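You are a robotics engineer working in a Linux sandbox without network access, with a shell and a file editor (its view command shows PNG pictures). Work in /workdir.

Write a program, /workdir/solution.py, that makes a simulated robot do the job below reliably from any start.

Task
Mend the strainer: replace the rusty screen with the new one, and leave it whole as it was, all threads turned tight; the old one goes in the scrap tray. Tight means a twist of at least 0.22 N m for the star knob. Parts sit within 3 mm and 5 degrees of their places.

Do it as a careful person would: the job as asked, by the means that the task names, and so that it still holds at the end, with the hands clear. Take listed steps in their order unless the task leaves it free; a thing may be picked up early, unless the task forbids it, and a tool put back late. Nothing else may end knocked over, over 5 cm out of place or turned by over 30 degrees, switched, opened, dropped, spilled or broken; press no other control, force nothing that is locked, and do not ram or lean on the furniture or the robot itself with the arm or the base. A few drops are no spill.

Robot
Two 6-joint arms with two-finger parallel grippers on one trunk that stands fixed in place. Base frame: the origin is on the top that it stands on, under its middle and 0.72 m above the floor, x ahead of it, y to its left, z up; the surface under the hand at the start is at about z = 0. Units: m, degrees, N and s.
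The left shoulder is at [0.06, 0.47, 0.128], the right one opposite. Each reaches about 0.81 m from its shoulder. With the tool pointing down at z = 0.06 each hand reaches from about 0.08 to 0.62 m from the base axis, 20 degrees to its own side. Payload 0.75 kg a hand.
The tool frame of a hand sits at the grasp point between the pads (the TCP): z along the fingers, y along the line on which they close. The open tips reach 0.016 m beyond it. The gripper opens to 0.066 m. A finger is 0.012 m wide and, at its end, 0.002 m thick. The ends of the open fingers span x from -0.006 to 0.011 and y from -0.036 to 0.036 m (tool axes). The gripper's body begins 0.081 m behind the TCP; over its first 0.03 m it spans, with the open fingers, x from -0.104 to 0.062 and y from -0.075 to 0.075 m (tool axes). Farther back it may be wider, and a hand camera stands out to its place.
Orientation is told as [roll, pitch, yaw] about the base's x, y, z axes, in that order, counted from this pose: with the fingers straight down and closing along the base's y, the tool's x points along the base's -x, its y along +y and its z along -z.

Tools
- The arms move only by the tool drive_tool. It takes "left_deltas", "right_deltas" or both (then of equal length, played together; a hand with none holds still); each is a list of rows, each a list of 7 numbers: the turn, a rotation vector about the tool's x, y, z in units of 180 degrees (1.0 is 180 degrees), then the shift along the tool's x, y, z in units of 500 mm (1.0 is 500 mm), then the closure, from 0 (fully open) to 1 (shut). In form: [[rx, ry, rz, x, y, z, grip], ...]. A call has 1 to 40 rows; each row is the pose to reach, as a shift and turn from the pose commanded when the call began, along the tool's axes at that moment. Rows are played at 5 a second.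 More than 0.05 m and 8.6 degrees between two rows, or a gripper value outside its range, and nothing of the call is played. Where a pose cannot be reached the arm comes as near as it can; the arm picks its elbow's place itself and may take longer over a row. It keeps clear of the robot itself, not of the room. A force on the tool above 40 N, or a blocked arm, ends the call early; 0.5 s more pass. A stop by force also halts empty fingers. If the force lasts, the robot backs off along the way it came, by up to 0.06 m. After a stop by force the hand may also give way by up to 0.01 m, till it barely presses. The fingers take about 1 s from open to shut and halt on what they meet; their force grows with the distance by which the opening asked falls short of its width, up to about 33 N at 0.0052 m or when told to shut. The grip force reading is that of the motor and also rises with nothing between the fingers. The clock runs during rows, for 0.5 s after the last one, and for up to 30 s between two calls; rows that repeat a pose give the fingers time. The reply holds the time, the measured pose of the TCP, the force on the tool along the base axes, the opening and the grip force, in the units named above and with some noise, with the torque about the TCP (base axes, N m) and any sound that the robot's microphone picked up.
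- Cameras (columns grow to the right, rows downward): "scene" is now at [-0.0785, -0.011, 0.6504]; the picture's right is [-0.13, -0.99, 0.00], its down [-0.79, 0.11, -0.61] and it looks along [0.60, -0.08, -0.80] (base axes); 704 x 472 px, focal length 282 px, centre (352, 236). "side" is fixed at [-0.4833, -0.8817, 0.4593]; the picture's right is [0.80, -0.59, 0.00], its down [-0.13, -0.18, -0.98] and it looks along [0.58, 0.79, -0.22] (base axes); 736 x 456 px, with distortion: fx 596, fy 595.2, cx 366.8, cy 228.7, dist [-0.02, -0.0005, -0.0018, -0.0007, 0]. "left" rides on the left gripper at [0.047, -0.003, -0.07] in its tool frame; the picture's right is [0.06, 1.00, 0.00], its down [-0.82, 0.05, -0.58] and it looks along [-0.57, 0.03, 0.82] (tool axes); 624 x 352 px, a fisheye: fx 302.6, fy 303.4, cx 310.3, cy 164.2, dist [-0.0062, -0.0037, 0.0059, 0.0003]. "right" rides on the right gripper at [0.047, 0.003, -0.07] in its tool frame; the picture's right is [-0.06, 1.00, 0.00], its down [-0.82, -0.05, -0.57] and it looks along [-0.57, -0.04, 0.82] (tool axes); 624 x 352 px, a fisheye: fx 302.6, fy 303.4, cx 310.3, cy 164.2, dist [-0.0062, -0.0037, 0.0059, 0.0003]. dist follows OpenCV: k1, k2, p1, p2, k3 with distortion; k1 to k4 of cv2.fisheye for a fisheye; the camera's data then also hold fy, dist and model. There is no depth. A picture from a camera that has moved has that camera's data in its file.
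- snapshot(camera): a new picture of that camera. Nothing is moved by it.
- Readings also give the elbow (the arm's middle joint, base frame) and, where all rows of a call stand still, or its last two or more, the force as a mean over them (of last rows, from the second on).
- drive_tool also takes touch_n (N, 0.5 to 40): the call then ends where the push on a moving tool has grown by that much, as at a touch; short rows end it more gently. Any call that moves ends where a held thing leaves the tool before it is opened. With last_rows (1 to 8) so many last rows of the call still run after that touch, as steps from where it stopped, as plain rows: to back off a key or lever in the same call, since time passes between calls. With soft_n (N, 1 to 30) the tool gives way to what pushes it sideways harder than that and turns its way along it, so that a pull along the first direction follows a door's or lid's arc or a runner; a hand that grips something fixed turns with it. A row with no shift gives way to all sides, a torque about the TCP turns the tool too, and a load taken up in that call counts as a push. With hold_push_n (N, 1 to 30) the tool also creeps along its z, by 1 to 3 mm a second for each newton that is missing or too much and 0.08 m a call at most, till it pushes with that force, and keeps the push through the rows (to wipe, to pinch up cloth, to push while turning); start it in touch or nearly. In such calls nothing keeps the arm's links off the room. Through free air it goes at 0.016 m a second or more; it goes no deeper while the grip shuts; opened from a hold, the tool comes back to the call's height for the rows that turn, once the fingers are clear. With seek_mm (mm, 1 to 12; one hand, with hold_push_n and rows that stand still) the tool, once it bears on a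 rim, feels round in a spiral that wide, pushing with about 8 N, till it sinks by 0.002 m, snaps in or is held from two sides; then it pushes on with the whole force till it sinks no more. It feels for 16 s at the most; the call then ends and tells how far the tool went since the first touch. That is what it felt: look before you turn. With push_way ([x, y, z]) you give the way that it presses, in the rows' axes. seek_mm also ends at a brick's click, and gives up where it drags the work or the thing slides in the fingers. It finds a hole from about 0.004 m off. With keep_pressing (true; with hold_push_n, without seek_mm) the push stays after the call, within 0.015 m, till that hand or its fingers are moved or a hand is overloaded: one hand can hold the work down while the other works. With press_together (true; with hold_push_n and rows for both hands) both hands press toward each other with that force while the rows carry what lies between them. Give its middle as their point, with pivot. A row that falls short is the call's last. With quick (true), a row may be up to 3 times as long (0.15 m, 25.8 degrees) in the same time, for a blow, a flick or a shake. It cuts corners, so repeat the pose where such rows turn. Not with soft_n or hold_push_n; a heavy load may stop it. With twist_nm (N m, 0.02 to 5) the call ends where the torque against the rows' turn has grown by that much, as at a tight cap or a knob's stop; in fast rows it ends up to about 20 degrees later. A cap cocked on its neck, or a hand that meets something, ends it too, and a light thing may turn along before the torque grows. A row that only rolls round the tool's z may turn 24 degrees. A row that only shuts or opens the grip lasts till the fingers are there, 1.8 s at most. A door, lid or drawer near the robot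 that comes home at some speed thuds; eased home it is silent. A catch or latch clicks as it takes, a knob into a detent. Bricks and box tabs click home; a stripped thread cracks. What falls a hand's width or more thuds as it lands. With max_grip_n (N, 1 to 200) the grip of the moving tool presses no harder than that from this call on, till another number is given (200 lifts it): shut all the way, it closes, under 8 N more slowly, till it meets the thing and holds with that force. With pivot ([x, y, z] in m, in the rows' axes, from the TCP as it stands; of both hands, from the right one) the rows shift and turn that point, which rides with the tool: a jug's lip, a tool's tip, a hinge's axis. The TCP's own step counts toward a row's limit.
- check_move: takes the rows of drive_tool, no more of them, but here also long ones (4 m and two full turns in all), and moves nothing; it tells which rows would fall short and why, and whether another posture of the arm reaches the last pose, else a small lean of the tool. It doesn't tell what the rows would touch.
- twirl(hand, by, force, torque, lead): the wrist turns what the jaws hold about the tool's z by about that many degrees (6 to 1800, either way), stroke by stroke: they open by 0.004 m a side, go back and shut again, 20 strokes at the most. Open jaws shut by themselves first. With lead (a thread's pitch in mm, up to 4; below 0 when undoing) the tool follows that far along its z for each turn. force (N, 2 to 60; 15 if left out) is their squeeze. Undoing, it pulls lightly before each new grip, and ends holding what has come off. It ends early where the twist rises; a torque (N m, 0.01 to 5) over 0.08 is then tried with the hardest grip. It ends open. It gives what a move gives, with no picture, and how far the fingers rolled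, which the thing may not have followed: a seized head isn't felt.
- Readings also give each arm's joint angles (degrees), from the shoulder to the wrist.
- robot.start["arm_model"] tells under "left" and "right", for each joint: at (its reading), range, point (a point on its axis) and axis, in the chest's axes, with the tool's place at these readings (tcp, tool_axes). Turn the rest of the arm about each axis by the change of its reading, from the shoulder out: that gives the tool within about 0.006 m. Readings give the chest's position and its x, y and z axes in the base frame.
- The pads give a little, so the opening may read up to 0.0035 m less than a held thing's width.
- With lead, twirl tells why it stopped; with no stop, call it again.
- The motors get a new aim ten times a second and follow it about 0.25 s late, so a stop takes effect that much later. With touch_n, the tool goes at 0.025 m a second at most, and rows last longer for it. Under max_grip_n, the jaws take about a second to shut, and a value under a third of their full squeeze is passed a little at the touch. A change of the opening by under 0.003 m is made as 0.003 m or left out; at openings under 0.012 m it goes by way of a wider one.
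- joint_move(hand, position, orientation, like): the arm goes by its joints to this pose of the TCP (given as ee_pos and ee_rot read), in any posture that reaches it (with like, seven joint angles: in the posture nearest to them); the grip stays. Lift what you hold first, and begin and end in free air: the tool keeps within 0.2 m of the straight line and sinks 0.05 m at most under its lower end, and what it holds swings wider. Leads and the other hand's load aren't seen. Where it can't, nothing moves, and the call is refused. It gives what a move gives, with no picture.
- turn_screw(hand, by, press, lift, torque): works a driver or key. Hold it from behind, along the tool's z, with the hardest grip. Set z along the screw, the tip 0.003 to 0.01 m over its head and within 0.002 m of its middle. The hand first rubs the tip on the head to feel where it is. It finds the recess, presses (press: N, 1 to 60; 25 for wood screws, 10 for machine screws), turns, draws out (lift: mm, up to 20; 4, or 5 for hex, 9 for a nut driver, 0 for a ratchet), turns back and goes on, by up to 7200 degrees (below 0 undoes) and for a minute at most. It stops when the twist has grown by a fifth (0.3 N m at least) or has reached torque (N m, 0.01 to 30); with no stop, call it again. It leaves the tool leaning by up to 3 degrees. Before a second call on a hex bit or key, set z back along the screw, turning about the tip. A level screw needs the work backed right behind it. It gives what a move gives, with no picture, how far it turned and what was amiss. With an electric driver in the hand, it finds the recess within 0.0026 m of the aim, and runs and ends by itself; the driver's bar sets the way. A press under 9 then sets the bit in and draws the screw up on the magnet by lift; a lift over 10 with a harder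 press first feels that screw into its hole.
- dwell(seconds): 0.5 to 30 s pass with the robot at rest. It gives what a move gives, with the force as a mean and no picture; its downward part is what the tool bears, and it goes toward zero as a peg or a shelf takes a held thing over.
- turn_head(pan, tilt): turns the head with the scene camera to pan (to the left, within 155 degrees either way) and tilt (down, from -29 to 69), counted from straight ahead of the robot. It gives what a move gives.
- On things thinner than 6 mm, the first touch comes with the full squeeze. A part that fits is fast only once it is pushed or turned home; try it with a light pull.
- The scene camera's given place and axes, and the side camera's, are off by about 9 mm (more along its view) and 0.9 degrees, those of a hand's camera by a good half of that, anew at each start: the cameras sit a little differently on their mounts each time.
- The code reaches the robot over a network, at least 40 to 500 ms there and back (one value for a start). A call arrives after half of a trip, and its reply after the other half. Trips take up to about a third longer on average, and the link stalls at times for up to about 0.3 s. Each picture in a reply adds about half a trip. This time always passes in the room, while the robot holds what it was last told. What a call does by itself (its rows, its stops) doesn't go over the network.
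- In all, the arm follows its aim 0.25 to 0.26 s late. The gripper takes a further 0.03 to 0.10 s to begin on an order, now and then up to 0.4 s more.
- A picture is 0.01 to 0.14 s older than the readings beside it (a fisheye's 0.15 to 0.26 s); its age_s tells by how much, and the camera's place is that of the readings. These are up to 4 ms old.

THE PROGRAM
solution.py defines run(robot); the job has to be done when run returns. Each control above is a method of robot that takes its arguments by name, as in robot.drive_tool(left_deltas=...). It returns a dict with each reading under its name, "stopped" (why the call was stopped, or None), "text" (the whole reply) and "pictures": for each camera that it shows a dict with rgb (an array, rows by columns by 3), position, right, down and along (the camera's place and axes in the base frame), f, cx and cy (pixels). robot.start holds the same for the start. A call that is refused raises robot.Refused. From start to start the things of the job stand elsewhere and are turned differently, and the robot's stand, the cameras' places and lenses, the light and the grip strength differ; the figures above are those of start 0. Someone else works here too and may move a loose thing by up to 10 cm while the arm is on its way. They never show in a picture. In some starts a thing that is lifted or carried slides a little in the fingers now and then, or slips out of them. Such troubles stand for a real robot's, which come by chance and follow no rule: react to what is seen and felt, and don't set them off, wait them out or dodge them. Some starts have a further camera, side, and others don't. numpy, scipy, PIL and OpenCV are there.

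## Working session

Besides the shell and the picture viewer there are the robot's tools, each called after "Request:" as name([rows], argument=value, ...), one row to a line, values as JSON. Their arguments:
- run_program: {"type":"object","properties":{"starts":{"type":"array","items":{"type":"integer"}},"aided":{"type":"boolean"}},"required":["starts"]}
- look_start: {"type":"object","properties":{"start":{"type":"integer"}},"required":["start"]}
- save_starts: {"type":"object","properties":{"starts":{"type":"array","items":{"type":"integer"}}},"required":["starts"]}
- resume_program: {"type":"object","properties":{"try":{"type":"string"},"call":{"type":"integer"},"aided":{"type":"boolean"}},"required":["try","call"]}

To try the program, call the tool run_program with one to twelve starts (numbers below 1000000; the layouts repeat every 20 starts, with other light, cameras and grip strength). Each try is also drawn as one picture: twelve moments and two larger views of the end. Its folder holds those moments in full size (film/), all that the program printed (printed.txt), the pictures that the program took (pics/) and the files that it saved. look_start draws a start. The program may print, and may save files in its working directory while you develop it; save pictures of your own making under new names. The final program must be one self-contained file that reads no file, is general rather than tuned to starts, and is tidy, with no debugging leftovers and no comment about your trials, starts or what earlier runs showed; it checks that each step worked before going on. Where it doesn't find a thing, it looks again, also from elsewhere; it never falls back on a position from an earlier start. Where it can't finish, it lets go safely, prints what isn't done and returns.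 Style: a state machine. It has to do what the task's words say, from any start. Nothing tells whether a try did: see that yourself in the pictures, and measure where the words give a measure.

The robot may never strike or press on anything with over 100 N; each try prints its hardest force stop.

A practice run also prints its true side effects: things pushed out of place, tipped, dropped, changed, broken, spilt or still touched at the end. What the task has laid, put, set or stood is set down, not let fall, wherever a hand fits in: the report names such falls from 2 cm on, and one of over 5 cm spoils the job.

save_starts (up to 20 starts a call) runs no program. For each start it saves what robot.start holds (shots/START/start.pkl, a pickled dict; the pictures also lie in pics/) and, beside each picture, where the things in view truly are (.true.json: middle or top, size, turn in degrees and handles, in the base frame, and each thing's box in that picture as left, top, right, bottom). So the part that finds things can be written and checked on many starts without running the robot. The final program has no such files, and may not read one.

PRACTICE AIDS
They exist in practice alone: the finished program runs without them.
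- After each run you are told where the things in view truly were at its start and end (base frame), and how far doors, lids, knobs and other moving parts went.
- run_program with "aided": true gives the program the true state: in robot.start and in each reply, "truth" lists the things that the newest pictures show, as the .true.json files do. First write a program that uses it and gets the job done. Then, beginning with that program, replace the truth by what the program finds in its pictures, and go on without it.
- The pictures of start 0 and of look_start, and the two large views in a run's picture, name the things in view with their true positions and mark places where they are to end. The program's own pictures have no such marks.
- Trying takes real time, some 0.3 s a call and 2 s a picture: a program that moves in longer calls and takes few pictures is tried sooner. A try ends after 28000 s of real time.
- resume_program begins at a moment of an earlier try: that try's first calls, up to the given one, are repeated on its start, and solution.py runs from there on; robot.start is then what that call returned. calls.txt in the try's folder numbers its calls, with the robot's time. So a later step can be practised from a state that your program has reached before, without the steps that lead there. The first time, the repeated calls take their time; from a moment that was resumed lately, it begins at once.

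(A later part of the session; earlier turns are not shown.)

```bash
cd /workdir && cat src/a_geometry.py src/b_solids.py src/c_parts.py
```

```text
import copy
import enum
import itertools
from functools import partial

import cv2
import numpy as np
from numpy.linalg import inv, norm
from scipy.spatial.transform import Rotation

# ---------------------------------------------------------------- poses

MM = 0.001
EYE = np.eye(4)
POINTING_DOWN = np.diag([-1.0, 1.0, -1.0])


def pose(rotation, position):
    matrix = np.eye(4)
    matrix[:3, :3], matrix[:3, 3] = rotation, position
    return matrix


def shift(x=0.0, y=0.0, z=0.0):
    return pose(np.eye(3), [x, y, z])


def turn(axis, degrees):
    return pose(Rotation.from_euler(axis, degrees, degrees=True).as_matrix(), np.zeros(3))


def from_vector(vector):
    """The pose of a rotation vector followed by a position."""
    return pose(Rotation.from_rotvec(vector[:3]).as_matrix(), vector[3:])


def to_vector(matrix):
    return np.r_[Rotation.from_matrix(matrix[:3, :3]).as_rotvec(), matrix[:3, 3]]


def from_axes(axes, position):
    u, _, vt = np.linalg.svd(np.array(axes, float).T)
    return pose(u @ vt, position)


def apply(matrix, points):
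    return np.asarray(points) @ matrix[:3, :3].T + matrix[:3, 3]


def above(position, yaw):
    """A tool pose with the fingers straight down."""
    return shift(*position) @ turn("z", yaw) @ pose(POINTING_DOWN, np.zeros(3))


def raised(matrix, height):
    return shift(z=height) @ matrix


def heading(matrix):
    """The yaw of a part or a tool in degrees, read from its y axis."""
    return np.degrees(np.arctan2(-matrix[0, 1], matrix[1, 1]))


def lean(matrix):
    """The angle in degrees between a pose's z axis and straight up."""
    return np.degrees(np.arccos(np.clip(matrix[2, 2], -1, 1)))


def wrap(angle, period=360.0):
    return (angle + period / 2) % period - period / 2


def between(start, end, share):
    swing = Rotation.from_matrix(start[:3, :3].T @ end[:3, :3]).as_rotvec()
    return pose(start[:3, :3] @ Rotation.from_rotvec(swing * share).as_matrix(),
                start[:3, 3] + share * (end[:3, 3] - start[:3, 3]))


def disc(radius, step):
    """Level offsets on a square grid within a radius."""
    axis = np.arange(-int(radius / step), int(radius / step) + 1) * step
    grid = np.stack(np.meshgrid(axis, axis, [0.0]), -1).reshape(-1, 3)
    return grid[norm(grid, axis=1) <= radius + 1e-9]


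def sigmas(degrees, millimetres):
    return np.r_[np.radians(np.broadcast_to(degrees, 3)), np.broadcast_to(millimetres, 3) * MM]


def jacobian(function, size):
    base = function(np.zeros(size))
    return base, np.stack([(function(step) - base) / 1e-6 for step in 1e-6 * np.eye(size)], -1)


# ---------------------------------------------------------------- solids

# How a surface looks. METAL may be lighter or darker than GREY. No edge next to a VAGUE surface is used.
GREY, BLUE, WARM, RUST, DARK, BLACK, BRIGHT, METAL, VAGUE = range(9)


def line(start, end, count):
    """Points along a segment, and its direction at each."""
    start, end = np.asarray(start, float), np.asarray(end, float)
    share = (np.arange(count)[:, None] + 0.5) / max(count, 1)
    return start + share * (end - start), np.tile((end - start) / norm(end - start), (count, 1))


def joined(pieces):
    return tuple(np.concatenate(column) for column in zip(*pieces))


class Prism:
    """A convex outline (anticlockwise, mm) drawn out along z."""

    def __init__(self, outline, low, high, look, place=EYE, spacing=5):
        self.look, self.place = look, place
        corners, low, high = np.asarray(outline) * MM, low * MM, high * MM
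        following = np.roll(corners, -1, 0)
        outward = (following - corners)[:, ::-1] * [1, -1] / norm(following - corners, axis=1, keepdims=True)
        self.normals = np.vstack([np.c_[outward, np.zeros(len(corners))], [0, 0, 1], [0, 0, -1]])
        self.offsets = np.r_[(outward * corners).sum(1), high, -low]
        ends = [pair for a, b in zip(corners, following) for pair in (
            ([*a, low], [*b, low]), ([*a, high], [*b, high]), ([*a, low], [*a, high]))]
        self.samples = joined([line(a, b, int(norm(np.subtract(a, b)) / (spacing * MM) + 0.7)) for a, b in ends])

    def edges(self, eye):
        return self.samples

    def distance(self, points):
        return (points @ self.normals.T - self.offsets).max(1)

    def hit(self, eye, rays):
        slope = rays @ self.normals.T
        reach = (self.offsets - self.normals @ eye) / np.where(slope == 0, 1e-15, slope)
        near, far = np.where(slope < 0, reach, 0).max(1), np.where(slope >= 0, reach, np.inf).min(1)
        return np.where(near < far, near, np.inf)


class Tube:
    """A cylinder along z (mm), hollow where it has a bore."""

    def __init__(self, radius, low, high, look, place=EYE, bore=0.0, density=32):
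        self.radius, self.low, self.high, self.bore = radius * MM, low * MM, high * MM, bore * MM
        self.look, self.place, self.density = look, place, density
        angle = (np.arange(density) + 0.5) * 2 * np.pi / density
        circle = np.c_[np.cos(angle), np.sin(angle), 0 * angle]
        self.rims = [(circle * r + [0, 0, z], np.cross([0, 0, 1], circle))
                     for r in (self.radius, self.bore) if r for z in (self.low, self.high)]

    def edges(self, eye):
        spread = np.arccos(self.radius / max(self.radius, norm(eye[:2])))
        flanks = [self.radius * np.array([np.cos(angle), np.sin(angle)])
                  for angle in np.arctan2(eye[1], eye[0]) + np.array([-spread, spread])]
        return joined(self.rims + [line([*xy, self.low], [*xy, self.high], max(2, self.density // 4))
                                   for xy in flanks])

    def distance(self, points):
        across = norm(points[:, :2], axis=1)
        outside = np.c_[np.maximum(across - self.radius, self.bore - across if self.bore else -np.inf),
                        np.maximum(points[:, 2] - self.high, self.low - points[:, 2])]
        return norm(np.maximum(outside, 0), axis=1) + np.minimum(outside.max(1), 0)

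    def hit(self, eye, rays):
        a, b = (rays[:, :2] ** 2).sum(1) + 1e-15, rays[:, :2] @ eye[:2]

        def span(radius):
            root = np.sqrt(np.maximum(b * b - a * (eye[:2] @ eye[:2] - radius ** 2), 0))
            return (-b - root) / a, (-b + root) / a

        rise = np.where(rays[:, 2] == 0, 1e-15, rays[:, 2])
        low, high = (self.low - eye[2]) / rise, (self.high - eye[2]) / rise
        enter, leave = span(self.radius)
        near = np.maximum(np.maximum(np.minimum(low, high), enter), 0)
        far = np.minimum(np.maximum(low, high), leave)
        if self.bore:
            enter, leave = span(self.bore)
            near = np.where((near > enter) & (near < leave), leave, near)
        return np.where(near < far, near, np.inf)


def rectangle(x, y, y_low=None):
    y_low = -y if y_low is None else y_low
    return [(-x, y_low), (x, y_low), (x, y), (-x, y)]


def hexagon(radius):
    return [(radius * np.cos(angle), radius * np.sin(angle)) for angle in np.arange(6) * np.pi / 3]


def placed(solids, where=EYE):
    return [(solid, where @ solid.place) for solid in solids]


def cast(scene, eye, rays):
    """The distance to, and the look of, what each ray meets first."""
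    depth, look = np.full(len(rays), np.inf), np.full(len(rays), GREY)
    for solid, where in scene:
        reach = solid.hit((eye - where[:3, 3]) @ where[:3, :3], rays @ where[:3, :3])
        look[reach < depth] = solid.look
        depth = np.minimum(depth, reach)
    return depth, look


def edge_samples(scene, eye):
    pieces = []
    for solid, where in scene:
        points, directions = solid.edges((eye - where[:3, 3]) @ where[:3, :3])
        pieces.append((apply(where, points), directions @ where[:3, :3].T))
    return joined(pieces)


# ---------------------------------------------------------------- the strainer and its parts

STUD_Y = 0.056


def strainer_body():
    solids = [Prism(rectangle(44.2, 58.9), 0.5, 10.3, BLUE), Tube(25, 10, 45, BLUE, density=4),
              Tube(39.7, 44.7, 62.4, BLUE, bore=34, density=72), Tube(35, 44.7, 55, BLUE, density=4),
              Tube(31.5, 55, 56.5, VAGUE, density=4)]
    for side in (turn("z", 0), turn("z", 180)):
        pipe = side @ shift(z=0.0302) @ turn("x", -90)
        solids += [Prism(hexagon(7.15), 10.3, 13.9, GREY, side @ shift(x, 0.048), 4) for x in (-0.0338, 0.0338)]
        solids += [Tube(18.15, 20, 62, BLUE, pipe), Tube(13.5, 62, 112, GREY, pipe),
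                   Prism(hexagon(20.85), 85.15, 104.6, WARM, pipe, 4),
                   Prism(rectangle(10.9, 67, 36), 43, 54.8, BLUE, side),
                   Tube(8.5, 54.8, 93, VAGUE, side @ shift(y=STUD_Y), density=4),
                   Tube(4.5, 93, 121, VAGUE, side @ shift(y=STUD_Y), density=4)]
    return solids


def star_knob():
    lobes = [Tube(5.1, 8, 23, DARK, turn("z", angle) @ shift(0.0128), density=12) for angle in range(0, 360, 60)]
    return lobes + [Tube(15, 8, 23, DARK, density=24), Tube(6.35, 22, 23.05, WARM, density=20),
                    Tube(10, 0.05, 9, DARK, density=16), Tube(4.1, 0, 1, BLACK, density=16)]


def clamp_bar():
    outline = [(12.5, 68), (9, 72), (-9, 72), (-12.5, 68), (-12.5, -68), (-9, -72), (9, -72), (12.5, -68)]
    return [Prism(outline, 13.9, 14, METAL)] + [
        Tube(4.6, 13.95, 14.05, DARK, shift(y=y), density=20) for y in (-STUD_Y, STUD_Y)]


BODY = strainer_body()
KNOB_RING = [Tube(6.35, 10, 23.1, WARM), Tube(12, 0, 23.05, GREY, density=4)]
KNOB = star_knob()
BAR = clamp_bar()
BAR_HULL = [Prism(rectangle(12.7, 72.2), 0, 14.2, VAGUE, spacing=12)]
COVER = [Tube(31.9, 9, 10, WARM, density=48), Tube(30.2, 0, 9, WARM, density=48),
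         Tube(23.2, 10, 35.3, WARM, density=40), Tube(21.9, 35, 37, WARM, density=40)]
COVER_HULL = [Tube(32.2, 0, 10.3, VAGUE, density=16), Tube(23.5, 10, 37, VAGUE, density=12)]
NEW_SCREEN = [Tube(17.7, 66.9, 67, BRIGHT, bore=15.5, density=48), Tube(17.6, 0, 66.9, GREY, bore=15.6, density=4),
              Tube(15.6, 25, 66.9, DARK, bore=15.5, density=4)]
NEW_SCREEN_LYING = [Tube(17.6, 0, 67, METAL)]
RUSTY_SCREEN = [Tube(17.6, 66.9, 67, WARM, bore=15.5), Tube(17.5, 0, 66.9, RUST)]
RUSTY_SCREEN_LYING = [Tube(17.5, 0, 67, RUST)]
TRAY = [Prism(rectangle(65, 75), 0, 30, WARM, spacing=10)]
TRAY_HULL = [Prism(rectangle(x, y + 1, y - 7), 0, 31, VAGUE, turn("z", yaw), 20)
             for x, y, yaw in ((66, 75, 0), (76, 65, 90), (66, 75, 180), (76, 65, 270))]
TRAY_FLOOR = 0.004
LEAFLET = [Prism([(-96.5, 0), (-96, 0), (55.5, 265), (55, 265)], -210, 210, BRIGHT, turn("x", 90), 12)]
LEAFLET_HULL = [Prism([(-96.5, 0), (96.5, 0), (55, 265)], -210, 210, VAGUE, turn("x", 90), 12)]
TABLE_STARTS = -0.04
ROBOT_FOOT = [Tube(50, 0, 52, VAGUE, density=12), Tube(38, 50, 105, VAGUE, density=12),
              Tube(20, 0, 520, VAGUE, shift(z=0.1) @ turn("y", -17), density=12)] + [
    Tube(radius, 0, height, VAGUE, shift(0.06, y), density=12)
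    for y in (-0.47, 0.47) for radius, height in ((115, 25), (75, 180))]
PALM = edge_samples(placed([
    Prism(rectangle(30, 75), -125, -81, VAGUE, spacing=15), Prism(rectangle(25, 25), -100, -58, VAGUE, shift(0.05), 15),
    Prism(rectangle(83, 35), -125, -81, VAGUE, shift(-0.021), 15), Tube(45, -230, -125, VAGUE, density=12)]),
    np.ones(3))[0]


def hand_points(width):
    """Points on the outside of the gripper, in the tool frame."""
    sections = [[(x, y, z) for x in xs for y in (0, thickness)] for xs, thickness, z in (
        ((-2, 9), 2.5, 16), ((-12, 16), 18, -18), ((-27, 28), 42, -58))]
    finger = np.vstack([np.linspace(a, b, 4).reshape(-1, 3) for a, b in zip(sections, sections[1:])]) * MM
    return np.vstack([PALM] + [(finger + [0, width / 2, 0]) * [1, side, 1] for side in (-1, 1)])


def finger_edges(width):
    """Points on the fingers' outline in the tool frame, with directions that keep the finger on one side."""
    pieces = []
    for side in (-1, 1):
        near, far, root, corner, back = (np.array([x, side * (width / 2 / MM + y), z]) * MM for x, y, z in (
            (4.87, 0, 16), (-1.19, 0, 16), (-15.51, 3.92, -25), (8.68, 2.08, 16), (13.99, 13.2, -10)))
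        for a, b, count in ((back, corner, 16), (near, far, 8), (far, root, 24)):
            points, directions = line(a + (b - a) / 10, b - (b - a) / 10, count)
            pieces.append((points, directions * side))
    return joined(pieces)
```

```bash
cd /workdir && cat src/d_vision.py
```

```text
# ---------------------------------------------------------------- pictures

HUE_OF_LOOK = np.array([0, 0.3, -0.45, -0.45, 0, 0, 0, 0, 0])
LIGHT_OF_LOOK = np.array([0, 0, 0, -1, -1, -2, 1, 0, 0])


class View:
    """A picture with its lens and its camera's pose."""

    def __init__(self, picture, camera):
        self.camera, self.rgb = camera, picture["rgb"]
        self.focal = np.array([picture["f"], picture.get("fy", picture["f"])])
        self.centre = np.array([picture["cx"], picture["cy"]])
        self.fisheye = np.r_[picture["dist"][::-1], 1] if picture.get("model") == "fisheye" else None
        self.blocked = np.zeros(self.rgb.shape[:2], np.uint8)
        image = cv2.GaussianBlur(self.rgb.astype(np.float32), (0, 0), 0.6) + 3
        lit = image[::4, ::4].reshape(-1, 3)
        lit = lit[(lit[:, 1] >= np.percentile(lit[:, 1], 45)) & (lit[:, 2] >= 0.85 * lit[:, 0])]
        self.image = image / np.median(lit / lit[:, 1:2], axis=0).astype(np.float32)

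    def project(self, points, camera=None):
        camera = self.camera if camera is None else camera
        local = (np.asarray(points) - camera[:3, 3]) @ camera[:3, :3]
        if self.fisheye is None:
            return self.centre + self.focal * local[..., :2] / np.maximum(local[..., 2:], 1e-3)
        radius = norm(local[..., :2], axis=-1, keepdims=True) + 1e-12
        angle = np.arctan2(radius, local[..., 2:])
        return self.centre + self.focal * local[..., :2] / radius * angle * np.polyval(self.fisheye, angle ** 2)

    def rays(self, pixels):
        flat = (np.asarray(pixels, float) - self.centre) / self.focal
        radius = norm(flat, axis=-1, keepdims=True) + 1e-12
        angle = np.arctan(radius)
        if self.fisheye is not None:
            for _ in range(5):
                angle = radius / np.polyval(self.fisheye, angle ** 2)
        return np.concatenate([flat / radius * np.sin(angle), np.cos(angle)], -1) @ self.camera[:3, :3].T

    def at_height(self, pixels, height):
        rays, eye = self.rays(pixels), self.camera[:3, 3]
        return eye + rays * (height - eye[2]) / np.minimum(rays[..., 2:], -1e-3)

    def shows(self, pixels, margin=4):
        rows, columns = self.blocked.shape
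        inside = ((pixels > margin) & (pixels < np.array([columns, rows]) - 1 - margin)).all(-1)
        index = np.where(inside[..., None], pixels, 0).round().astype(int)
        return inside & (self.blocked[index[..., 1], index[..., 0]] == 0)

    def sample(self, pixels):
        pixels = pixels.astype(np.float32)
        return cv2.remap(self.image, pixels[..., 0], pixels[..., 1], cv2.INTER_LINEAR,
                         borderMode=cv2.BORDER_REPLICATE)

    def block_fingers(self, tool, width):
        for side in (-1, 1):
            for hull in ([(-1.5, 0, 16.3), (9, 0, 16.3), (9, 2.3, 16.3), (-27, 7, -58), (16, 18, -18), (16, 0, -18)],
                         [(-27, 7, -58), (16, 0, -18), (24, 0, -45), (28, 45, -30), (-20, 80, -60), (18, 45, -15)]):
                corners = np.array([(x, side * (width / 2 / MM + y), z) for x, y, z in hull]) * MM
                dense = np.vstack([line(a, b, 8)[0] for i, a in enumerate(corners) for b in corners[:i]] + [corners])
                pixels = self.project(apply(tool, dense)).round().astype(np.int32)
                cv2.fillConvexPoly(self.blocked, cv2.convexHull(pixels), 1)
        self.blocked = cv2.dilate(self.blocked, np.ones((7, 7), np.uint8))

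    def normals(self, points, directions):
        pixels = self.project(points)
        along = self.project(points + 1e-4 * directions) - pixels
        return pixels, along[:, ::-1] * [-1, 1] / (norm(along, axis=1, keepdims=True) + 1e-12)

    def outline(self, target, scene, room=2.0, only_shown=True):
        """The target's edge points that can be seen between two different looks, each some pixels wide."""
        eye, scene = self.camera[:3, 3], target + scene
        points, directions = edge_samples(target, eye)
        keep = np.flatnonzero(self.shows(self.project(points)) | (not only_shown))
        distance = norm(points[keep] - eye, axis=1)
        keep = keep[cast(scene, eye, (points[keep] - eye) / distance[:, None])[0] > distance - MM]
        points = points[keep]
        pixels, normals = self.normals(points, directions[keep])
        probes = pixels + np.array([-room, -0.15, 0.15, room])[:, None, None] * normals
        a, b, c, d = cast(scene, eye, self.rays(probes.reshape(-1, 2)))[1].reshape(4, -1)
        keep = (a == b) & (c == d) & (b != c) & (b != VAGUE) & (c != VAGUE)
        return points[keep], pixels[keep], normals[keep], b[keep], c[keep]

    def find_edges(self, pixels, normals, before, after, reach):
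        """How far along each normal the look turns from before to after, and where it does at all."""
        side = 4
        steps, rows = np.arange(-reach - 2, reach + 2.01, 0.5), np.arange(len(pixels))
        colour = self.sample(pixels[:, None] + steps[:, None] * normals[:, None])
        light, hue = colour[..., 0] + colour[..., 2], hue_of(colour)
        first, second = HUE_OF_LOOK[before][:, None], HUE_OF_LOOK[after][:, None]
        by_hue, brighter = first != second, np.sign(LIGHT_OF_LOOK[after] - LIGHT_OF_LOOK[before])[:, None]
        signal = np.where(by_hue, (hue - first) / np.where(by_hue, second - first, 1), np.log(light))
        low, high = signal[:, :-2 * side], signal[:, 2 * side:]
        rising = np.where(by_hue, 1, np.where(brighter == 0, np.sign(high - low), brighter))
        misfit = (0.7 * np.maximum(0, low - 0.3) + 0.7 * np.maximum(0, 0.6 - high)
                  + np.maximum(0, -0.4 - low) * (first == 0) + np.maximum(0, high - 1.4) * (second == 0))
        score = np.where(by_hue, np.minimum(high, 1.2) - np.maximum(low, -0.2) - misfit,
                         np.minimum((high - low) * rising, 1))
        steep = np.minimum((signal[:, side + 1:1 - side] - signal[:, side - 1:-1 - side]) * rising, 0.6)
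        best = np.argmax(score + 0.5 * steep - 0.25 * np.abs(steps[side:-side]) / reach, axis=1)
        window = rows[:, None], best[:, None] + np.arange(2 * side + 1)
        hue, light = hue[window], light[window]
        ends = light[:, [0, -1]]
        half_hue = (hue[:, [0, -1]] * ends).sum(1, keepdims=True) / ends.sum(1, keepdims=True)
        level = np.where(by_hue, (hue - half_hue) * np.sign(second - first),
                         (light - ends.mean(1, keepdims=True)) * rising[rows, best][:, None])
        crossing = (level[:, :-1] <= 0) & (level[:, 1:] > 0)
        at = np.argmax(crossing * (10 - np.abs(np.arange(2 * side) - side + 0.5)), axis=1)
        found = crossing[rows, at] & (score[rows, best] > np.where(by_hue[:, 0], 0.3, 0.12))
        share = level[rows, at] / np.where(found, level[rows, at] - level[rows, at + 1], 1)
        return steps[best + at] + 0.5 * share, found

    def hide(self, scene, margin=5):
        """A copy of this view with the solids blocked out."""
        view = copy.copy(self)
        mask = np.zeros_like(self.blocked)
        for piece in scene:
            points = edge_samples([piece], self.camera[:3, 3])[0]
            ahead = points[(points - self.camera[:3, 3]) @ self.camera[:3, 2] > 0.01]
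            if len(ahead) > 2:
                cv2.fillConvexPoly(mask, cv2.convexHull(self.project(ahead).round().astype(np.int32)), 1)
        view.blocked = self.blocked | cv2.dilate(mask, np.ones((margin, margin), np.uint8))
        return view

    def slopes(self, blur):
        """The directions in which light and hue rise; of length 1 at a clear edge and 0 on plain ground."""
        fields = []
        for channel in (np.log(self.image[..., 0] + self.image[..., 2]), hue_of(self.image)):
            slope = np.dstack(np.gradient(cv2.GaussianBlur(channel, (0, 0), blur))[::-1])
            fields.append(slope / np.hypot(norm(slope, axis=2, keepdims=True), 0.035 / blur))
        return (np.dstack(fields) * (self.blocked == 0)[..., None]).astype(np.float32)


def hue_of(colour):
    """Blue against warm, whatever the shading."""
    return (colour[..., 2] - colour[..., 0]) / (colour[..., 2] + colour[..., 0])


class Fit:
    """A pose fitted to edges: what the edges tell of it, and how many of them agree."""

    def __init__(self, where, information=None, agreeing=0, expected=0):
        self.where, self.information = where, np.zeros((6, 6)) if information is None else information
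        self.agreeing, self.share = agreeing, agreeing / max(expected, 1)
        self.good = agreeing >= 9 and self.share > 0.45


def fit_pose(start, edges_at, moved, spread, reaches, prior=None):
    """Fit a pose to the edges in pictures.

    edges_at(pose) gives each view with its outline; moved(view, pose, points, step) gives the pixels
    to which a small step of the pose takes the outline's points. The prior holds with that spread.
    """
    where, prior, result = start, start if prior is None else prior, Fit(start)
    stiffness = np.diag(1 / spread ** 2)
    for reach in reaches:
        rows = [(*view.find_edges(pixels, normals, before, after, reach),
                 jacobian(lambda step: (moved(view, where, points, step) * normals).sum(1), 6)[1])
                for view, (points, pixels, normals, before, after) in edges_at(where) if len(points) >= 6]
        if not rows:
            return Fit(where)
        (offsets, found, slopes), step, scale = joined(rows), np.zeros(6), reach / 2
        for _ in range(3):
            weights = found / (1 + ((offsets - slopes @ step) / scale) ** 2) / max(0.5, reach / 4) ** 2
            information = slopes.T @ (slopes * weights[:, None])
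            step = np.linalg.solve(information + stiffness,
                                   slopes.T @ (weights * offsets) + stiffness @ to_vector(inv(where) @ prior))
            scale = max(0.4, scale * 0.6)
        where = where @ from_vector(step)
        result = Fit(where, information, int((found & (np.abs(offsets - slopes @ step) < 0.8)).sum()), len(found))
    return result


def camera_moved(view, camera, points, step):
    return view.project(points, camera @ from_vector(step))


def part_moved(view, where, points, step):
    return view.project(apply(where @ from_vector(step) @ inv(where), points))


def fit_camera(view, target, scene, spread, reaches, prior=None):
    def edges_at(camera):
        view.camera = camera
        return [(view, view.outline(target, scene))]

    fit = fit_pose(view.camera, edges_at, camera_moved, spread, reaches, prior)
    view.camera = fit.where
    return fit


def fit_part(views, solids, start, scene, spread, reaches, offset=EYE):
    return fit_pose(start, lambda where: [(view, view.outline(placed(solids, where @ offset), scene)) for view in views],
                    part_moved, spread, reaches)


def fit_mount(view, width, told):
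    """The hand camera's pose in the tool frame, from the outline of the fingers."""
    points, directions = finger_edges(width)

    def edges_at(mount):
        view.camera = mount
        return [(view, (points, *view.normals(points, directions),
                        np.full(len(points), DARK), np.full(len(points), GREY)))]

    guesses = np.stack(np.meshgrid(*(np.arange(-r, r + 0.1, s) for r, s in ((11, 1), (11, 1), (22, 2)))), -1)
    guesses = guesses.reshape(-1, 3) * MM
    view.camera = told
    normals = view.normals(points, directions)[1]
    pixels = view.project(points[::2] - (guesses @ told[:3, :3].T)[:, None])
    inside, outside = (view.sample(pixels + s * normals[::2]).max(2) for s in (-3, 3))
    table = np.percentile(view.image[..., 1], 75)
    start = told @ shift(*guesses[np.argmax(np.clip((outside - inside) / table, -0.1, 0.4).mean(1))])
    return fit_pose(start, edges_at, camera_moved, sigmas(0.5, 6), (6, 4, 3, 2, 2), told)


def likeness(view, field, target, shifts, scene=()):
    """How well the target's outline follows the picture's slopes after each of these shifts, up to 1."""
    points, _, normals, before, after = view.outline(target, list(scene), 0.3, bool(scene))
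    if len(points) < 12:
        return np.zeros(len(shifts))
    keep = slice(None, None, 1 + len(points) // 120)
    points, normals, before, after = points[keep], normals[keep], before[keep], after[keep]
    pixels = view.project(points + shifts[:, None]).astype(np.float32)
    seen = cv2.remap(field, pixels[..., 0], pixels[..., 1], cv2.INTER_LINEAR)
    bluer = np.sign(HUE_OF_LOOK[after] - HUE_OF_LOOK[before])
    sign = np.where(bluer != 0, bluer, np.sign(LIGHT_OF_LOOK[after] - LIGHT_OF_LOOK[before]))
    slope = np.where(bluer[:, None] != 0, seen[..., 2:], seen[..., :2])
    across = slope[..., 0] * normals[:, 0] + slope[..., 1] * normals[:, 1]
    along = slope[..., 0] * normals[:, 1] - slope[..., 1] * normals[:, 0]
    return (np.where(sign == 0, np.abs(across), across * sign) - 0.5 * np.abs(along)).mean(1)


def search(views, looks, postures, centre, radius, blur):
    """Slide a thing about on a level round a centre; looks(pose) gives its solids. Views may disagree a little.

    Gives the likeness and the pose of the best matches, the best first.
    """
    fields, matches = [view.slopes(blur) for view in views], []
    distance = norm(views[0].camera[:3, 3] - centre)
    tile, step = min(0.2 * distance, 2 * radius), 1.2 * blur * distance / views[0].focal[0]
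    axis = np.arange(-tile / 2, (tile + step) / 2, step)
    shifts = np.stack(np.meshgrid(axis, axis, [0.0]), -1).reshape(-1, 3)
    slack = np.ones([1 + 2 * round(2 * MM / step) * (len(views) > 1)] * 2, np.uint8)
    for middle in centre + disc(radius + 0.35 * tile, tile):
        if views[0].shows(views[0].project(middle + disc(tile, tile / 2)), 0).any():
            for posture in postures:
                where = shift(*middle) @ posture
                scores = [likeness(view, field, looks(where), shifts).reshape(len(axis), -1)
                          for view, field in zip(views, fields)]
                scores = np.mean([0.8 * cv2.dilate(score, slack) + 0.2 * score for score in scores], axis=0)
                matches.append((scores.max(), shift(*shifts[scores.argmax()]) @ where))
    return sorted(matches, key=lambda match: -match[0])


def hue_match(view, scene, search):
    """The shift in pixels at which the scene's blue and warm surfaces best match the picture, and how well."""
    rows, columns = view.blocked.shape
    grid = np.stack(np.meshgrid(np.arange(1.5, columns - 2, 4), np.arange(1.5, rows - 2, 4)), -1)
    look = cast(scene, view.camera[:3, 3], view.rays(grid.reshape(-1, 2)))[1].reshape(grid.shape[:2])
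    model = np.sign(HUE_OF_LOOK[look]).astype(np.float32)
    hue = hue_of(view.image)
    seen = (np.clip((hue - 0.12) / 0.1, 0, 1) - np.clip((-hue - 0.2) / 0.15, 0, 1)) * (view.blocked == 0)
    seen = cv2.resize(seen.astype(np.float32), model.shape[::-1], interpolation=cv2.INTER_AREA)
    pad = search // 4
    score = cv2.matchTemplate(cv2.copyMakeBorder(seen, pad, pad, pad, pad, cv2.BORDER_CONSTANT), model, cv2.TM_CCORR)
    _, best, _, at = cv2.minMaxLoc(score)
    return 4.0 * (np.array(at) - pad), best / max(1.0, np.abs(model).sum())


def aim_roughly(view, scene, landmark, search):
    """Turn a view's camera so that the scene falls roughly where the picture has it."""
    pixel = view.project(landmark)
    expected, seen = view.rays(pixel), view.rays(pixel + hue_match(view, scene, search)[0])
    view.camera = pose(Rotation.from_rotvec(np.cross(seen, expected)).as_matrix() @ view.camera[:3, :3],
                       view.camera[:3, 3])
```

```bash
cd /workdir && cat src/e_arm.py
```

```text
# ---------------------------------------------------------------- the arms

OPEN_WIDTH = 0.066
JOINTS = [0, 1, 3, 4, 5, 6]
EASY_JOINTS = np.radians([(-170, -100, 20, -110, 20, -170), (170, 68, 156, 110, 120, 170)])
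DEAD_BAND = np.radians([0.14, 1.1, 0.3, 0.08, 0.2, 0.15])
MOST_SAG = np.radians(4)
RUN_UP = np.radians([0.2, 0.6, 0.6, 0.3, 0.5, 0.3])


class Trouble(Exception):
    """A step has not worked."""


def camera_pose(picture):
    return from_axes([picture["right"], picture["down"], picture["along"]], picture["position"])


class Chain:
    """The kinematics of one arm, as its readings tell them."""

    def __init__(self, start, side):
        model, chest = start["arm_model"][side], from_axes(start["chest axes"], start["chest position"])
        self.zero, self.limits = (np.radians(np.array(model[key])[JOINTS]) for key in ("at", "range"))
        axes = np.array(model["axis"])[JOINTS] @ chest[:3, :3].T
        self.axes, self.pivots = axes / norm(axes, axis=1, keepdims=True), apply(chest, model["point"])[JOINTS]
        self.home = chest @ from_axes(model["tool_axes"], model["tcp"])

    def forward(self, joints):
        """The tool's pose, and the place and axis of each joint."""
        where, pivots, axes = EYE, np.zeros((6, 3)), np.zeros((6, 3))
        for i, rotation in enumerate(Rotation.from_rotvec(self.axes * (joints - self.zero)[:, None]).as_matrix()):
            pivots[i], axes[i] = apply(where, self.pivots[i]), where[:3, :3] @ self.axes[i]
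            where = where @ pose(rotation, self.pivots[i] - rotation @ self.pivots[i])
        return where @ self.home, pivots, axes

    def allows(self, joints):
        return ((joints > self.limits[:, 0] + 0.03) & (joints < self.limits[:, 1] - 0.03)).all()

    def inverse(self, target, joints):
        """The joints that reach a pose, starting from the given ones, or None."""
        for _ in range(30):
            where, pivots, axes = self.forward(joints)
            error = np.r_[target[:3, 3] - where[:3, 3],
                          Rotation.from_matrix(target[:3, :3] @ where[:3, :3].T).as_rotvec()]
            if np.abs(error).max() < 1e-5:
                return joints
            slopes = np.vstack([np.cross(axes, where[:3, 3] - pivots).T, axes.T])
            step = np.linalg.solve(slopes.T @ slopes + 1e-6 * np.eye(6), slopes.T @ error)
            joints = joints + step * min(1.0, 0.4 / np.abs(step).max())
        return None


class Arm:
    """One arm, moved in the strainer's frame.

    Its true pose differs from its readings by joint offsets, the place of its base and the mount of its
    camera. These are fitted to every picture that it takes of the strainer.
    """

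    SPREAD = np.r_[np.radians([1, 1, 1.5, 3, 3, 3]), sigmas([0.2, 0.2, 2], [15, 15, 4]), sigmas(0.5, 6)]

    def __init__(self, robot, side):
        self.robot, self.side, self.chain = robot, side, Chain(robot.start, side)
        self.base_guess, self.errors, self.nudge, self.sightings = EYE, np.zeros(18), EYE, []
        self.closure, self.mount_fit = 0.0, None
        self.finger_pictures = [robot.start["pictures"][side]["rgb"].max(2)]
        self.read(robot.start)
        self.command, self.sag = self.read_pose, np.zeros(6)
        self.told_mount = inv(self.read_pose) @ camera_pose(robot.start["pictures"][side])

    def read(self, reply):
        self.reply, self.width = reply, reply[f"{self.side}_width"]
        self.force, self.twist = reply[f"{self.side}_ft_force"], reply[f"{self.side}_torque"][2]
        rotation = Rotation.from_euler("xyz", reply[f"{self.side}_ee_rot"], degrees=True).as_matrix()
        self.read_pose = pose(rotation @ POINTING_DOWN, reply[f"{self.side}_ee_pos"])
        self.joints = np.radians(np.array(reply[f"{self.side}_joint angles"])[JOINTS])
        self.take_pose(self.read_pose)
        return reply

    def take_pose(self, read_pose):
        joints = self.chain.inverse(read_pose, self.joints)
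        self.joints = self.joints if joints is None else joints

    # -- calibration

    def base(self, errors):
        return self.base_guess @ from_vector(errors[6:12])

    def model_tool(self, joints, errors):
        return self.base(errors) @ self.chain.forward(joints + errors[:6])[0]

    def model_mount(self, errors):
        return self.told_mount @ from_vector(errors[12:])

    @property
    def tool(self):
        return self.nudge @ self.model_tool(self.joints, self.errors)

    @property
    def mount(self):
        return self.model_mount(self.errors)

    def joints_for(self, target, seed):
        joints = self.chain.inverse(inv(self.nudge @ self.base(self.errors)) @ target, seed + self.errors[:6])
        return None if joints is None else joints - self.errors[:6]

    def posture(self, target):
        """The joints for a pose anywhere in reach, with the elbow and the wrist off their ends, or None."""
        joints = self.joints_for(target, self.joints)
        if joints is not None and joints[4] < 0:
            joints = self.joints_for(target, joints * [1, 1, 1, 1, -1, 1] + [0, 0, 0, np.pi, 0, np.pi])
        if joints is None:
            return None
        joints = wrap(joints, 2 * np.pi)
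        return joints if (np.clip(joints, *EASY_JOINTS) == joints).all() else None

    def calibrate(self):
        def whitener(fit, noise):
            covariance = inv(fit.information + 1e-3 * np.eye(6)) * 4 + np.diag(noise ** 2)
            return np.linalg.cholesky(inv(covariance)).T

        seen = [(joints, inv(fit.where), whitener(fit, sigmas(0.05, 0.25))) for joints, fit in self.sightings[-24:]]
        mounted = whitener(self.mount_fit, sigmas(0.02, 0.05))

        def misfit(step):
            errors = self.errors + step
            mount = self.model_mount(errors)
            return np.concatenate([errors / self.SPREAD, mounted @ to_vector(inv(self.mount_fit.where) @ mount)] + [
                white @ to_vector(back @ self.model_tool(joints, errors) @ mount) for joints, back, white in seen])

        for _ in range(3 if len(seen) < 4 else 1):
            residuals, slopes = jacobian(misfit, 18)
            self.errors = self.errors - np.linalg.lstsq(slopes, residuals, rcond=None)[0]

    def picture(self):
        picture = self.robot.snapshot(camera=self.side)["pictures"][self.side]
        self.take_pose(camera_pose(picture) @ inv(self.told_mount))
        if len(self.finger_pictures) < 5 and abs(self.width - OPEN_WIDTH) < MM:
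            self.finger_pictures.append(picture["rgb"].max(2))
            brightest = np.dstack([np.max(self.finger_pictures, axis=0)] * 3)
            self.mount_fit = fit_mount(View({**picture, "rgb": brightest}, EYE), self.width, self.told_mount)
            self.calibrate()
        view = View(picture, self.tool @ self.mount)
        view.block_fingers(self.tool, self.width)
        return view

    def sight(self, view, target, scene):
        """Correct the arm's pose by the strainer in a view. False where too little of it is seen."""
        expected = view.camera
        if len(self.sightings) < 2:
            aim_roughly(view, target + scene, [0, 0, 0.04], 64)
            fit = fit_camera(view, target, scene, sigmas(4, 15), (16, 12, 12, 8, 8, 6, 4, 3, 2, 2), expected)
        else:
            fit = fit_camera(view, target, scene, sigmas(1, 3), (8, 5, 3, 2, 2))
        if fit.agreeing < 30 or fit.share < 0.6:
            view.camera = expected
            return False
        self.sightings.append((self.joints, fit))
        self.calibrate()
        modelled = self.model_tool(self.joints, self.errors) @ self.mount
        stiffness = np.diag(1 / sigmas(0.15, 0.6) ** 2)
        step = np.linalg.solve(fit.information + stiffness, fit.information @ to_vector(inv(modelled) @ fit.where))
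        view.camera = modelled @ from_vector(step)
        self.nudge = view.camera @ inv(modelled)
        return True

    # -- motion

    def plan(self, targets, stride):
        """The joints along straight lines through the targets."""
        path, here = [self.joints], self.tool
        for target in targets:
            change = to_vector(inv(here) @ target)
            count = int(np.ceil(max(norm(change[3:]) / stride, np.degrees(norm(change[:3])) / 7, 1e-6)))
            for i in range(1, count + 1):
                joints = self.joints_for(between(here, target, i / count), path[-1])
                if joints is None or not self.chain.allows(joints):
                    raise Trouble(f"the {self.side} arm cannot reach")
                path.append(joints)
            here = target
        return path[1:]

    def drive(self, poses, **options):
        """Command these poses in turn, given as the readings tell them."""
        rows, previous = [], self.command
        for wanted in poses:
            change = to_vector(inv(previous) @ wanted)
            rolls = norm(np.delete(change, 2)) < 1e-6
            count = int(max(norm(change[3:]) / 0.045, np.degrees(norm(change[:3])) / (23 if rolls else 8.3))) + 1
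            rows += [between(previous, wanted, i / count) for i in range(1, count + 1)]
            previous = wanted
        for first in range(0, len(rows), 40):
            deltas = [[*map(float, to_vector(inv(self.command) @ row) / np.repeat([np.pi, 0.5], 3)), self.closure]
                      for row in rows[first:first + 40]]
            self.read(self.robot.drive_tool(**{f"{self.side}_deltas": deltas}, **options))
            if self.reply["stopped"]:
                self.command = self.read_pose
                return False
            self.command = rows[first:first + 40][-1]
        return True

    @property
    def commanded(self):
        return self.chain.inverse(self.command, self.joints)

    def play(self, path, **options):
        return self.drive([self.chain.forward(joints)[0] for joints in path], **options)

    def follow(self, path, **options):
        """Run through joint positions, leading each joint by its friction."""
        rows, previous = [], self.joints
        lead = np.clip((self.commanded - self.joints - self.sag) / DEAD_BAND, -1, 1)
        for joints in path:
            lead = np.clip(lead + (joints - previous) / np.radians(0.06), -1, 1)
            rows.append(joints + self.sag + lead * DEAD_BAND)
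            previous = joints
        return self.play(rows + rows[-1:], **options)

    def travel(self, path):
        """Run through free air, and learn how far each joint hangs off its command."""
        if not self.follow(path):
            raise Trouble(f"the {self.side} arm was stopped: {self.reply['stopped']}")
        shortfall = np.clip(path[-1] - self.joints, -DEAD_BAND - 0.005, DEAD_BAND + 0.005)
        self.sag = np.clip(self.sag + 0.5 * shortfall, -MOST_SAG, MOST_SAG)

    def move(self, *targets, stride=0.03):
        self.travel(self.plan(targets, stride))

    def off(self, target, point=EYE):
        """How far a point that rides with the tool is from where the target pose has it."""
        return (self.tool @ point - target @ point)[:3, 3]

    def settle(self, target, within, point=EYE, tries=12):
        """Come to rest on a pose in free air. Every joint backs off and arrives from the same side each time."""
        goal = self.joints_for(target, self.joints)
        way = np.where(self.joints_for(raised(target, -MM), goal) - goal < -2e-4, -1.0, 1.0)
        aim, back = goal + self.sag + way * DEAD_BAND, way * (2 * DEAD_BAND + RUN_UP)
        ease = way * DEAD_BAND * [1, 0, 0, 1, 0, 1]
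        for attempt in range(tries):
            if not self.play([aim - share * back for share in (1, 1, 0.3, 0.15, 0.05, 0, 0)] + [aim - ease]):
                raise Trouble(f"the {self.side} arm was stopped: {self.reply['stopped']}")
            off = self.off(target, point)
            if norm(off[:2]) < within * (1 + attempt / tries) and abs(off[2]) < 2 * MM:
                break
            aim = aim + (goal - self.joints) * (0.9 if attempt < 2 else 0.5)
        if norm(off) > 5 * MM:
            raise Trouble(f"the {self.side} hand does not get to its place")
        self.sag = aim - goal - way * DEAD_BAND

    def nudge_by(self, steps, **options):
        """Shift and turn the command along the tool's own axes."""
        return self.drive([self.command @ step for step in steps], **options)

    def set_opening(self, width):
        """Open or shut the fingers, and wait until they are there or squeeze something."""
        self.closure = float(np.clip(1 - width / OPEN_WIDTH, 0, 1))
        for _ in range(4):
            before = self.width
            self.nudge_by([EYE] * (2 if width else 4))
            squeezing = self.reply[f"{self.side}_gripper_force"] > 20 or abs(self.width - before) < 0.3 * MM
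            if abs(self.width - width) < 2 * MM or (width == 0 and squeezing):
                return
        if abs(self.width - width) > 8 * MM:
            raise Trouble(f"the {self.side} fingers do not open")
```

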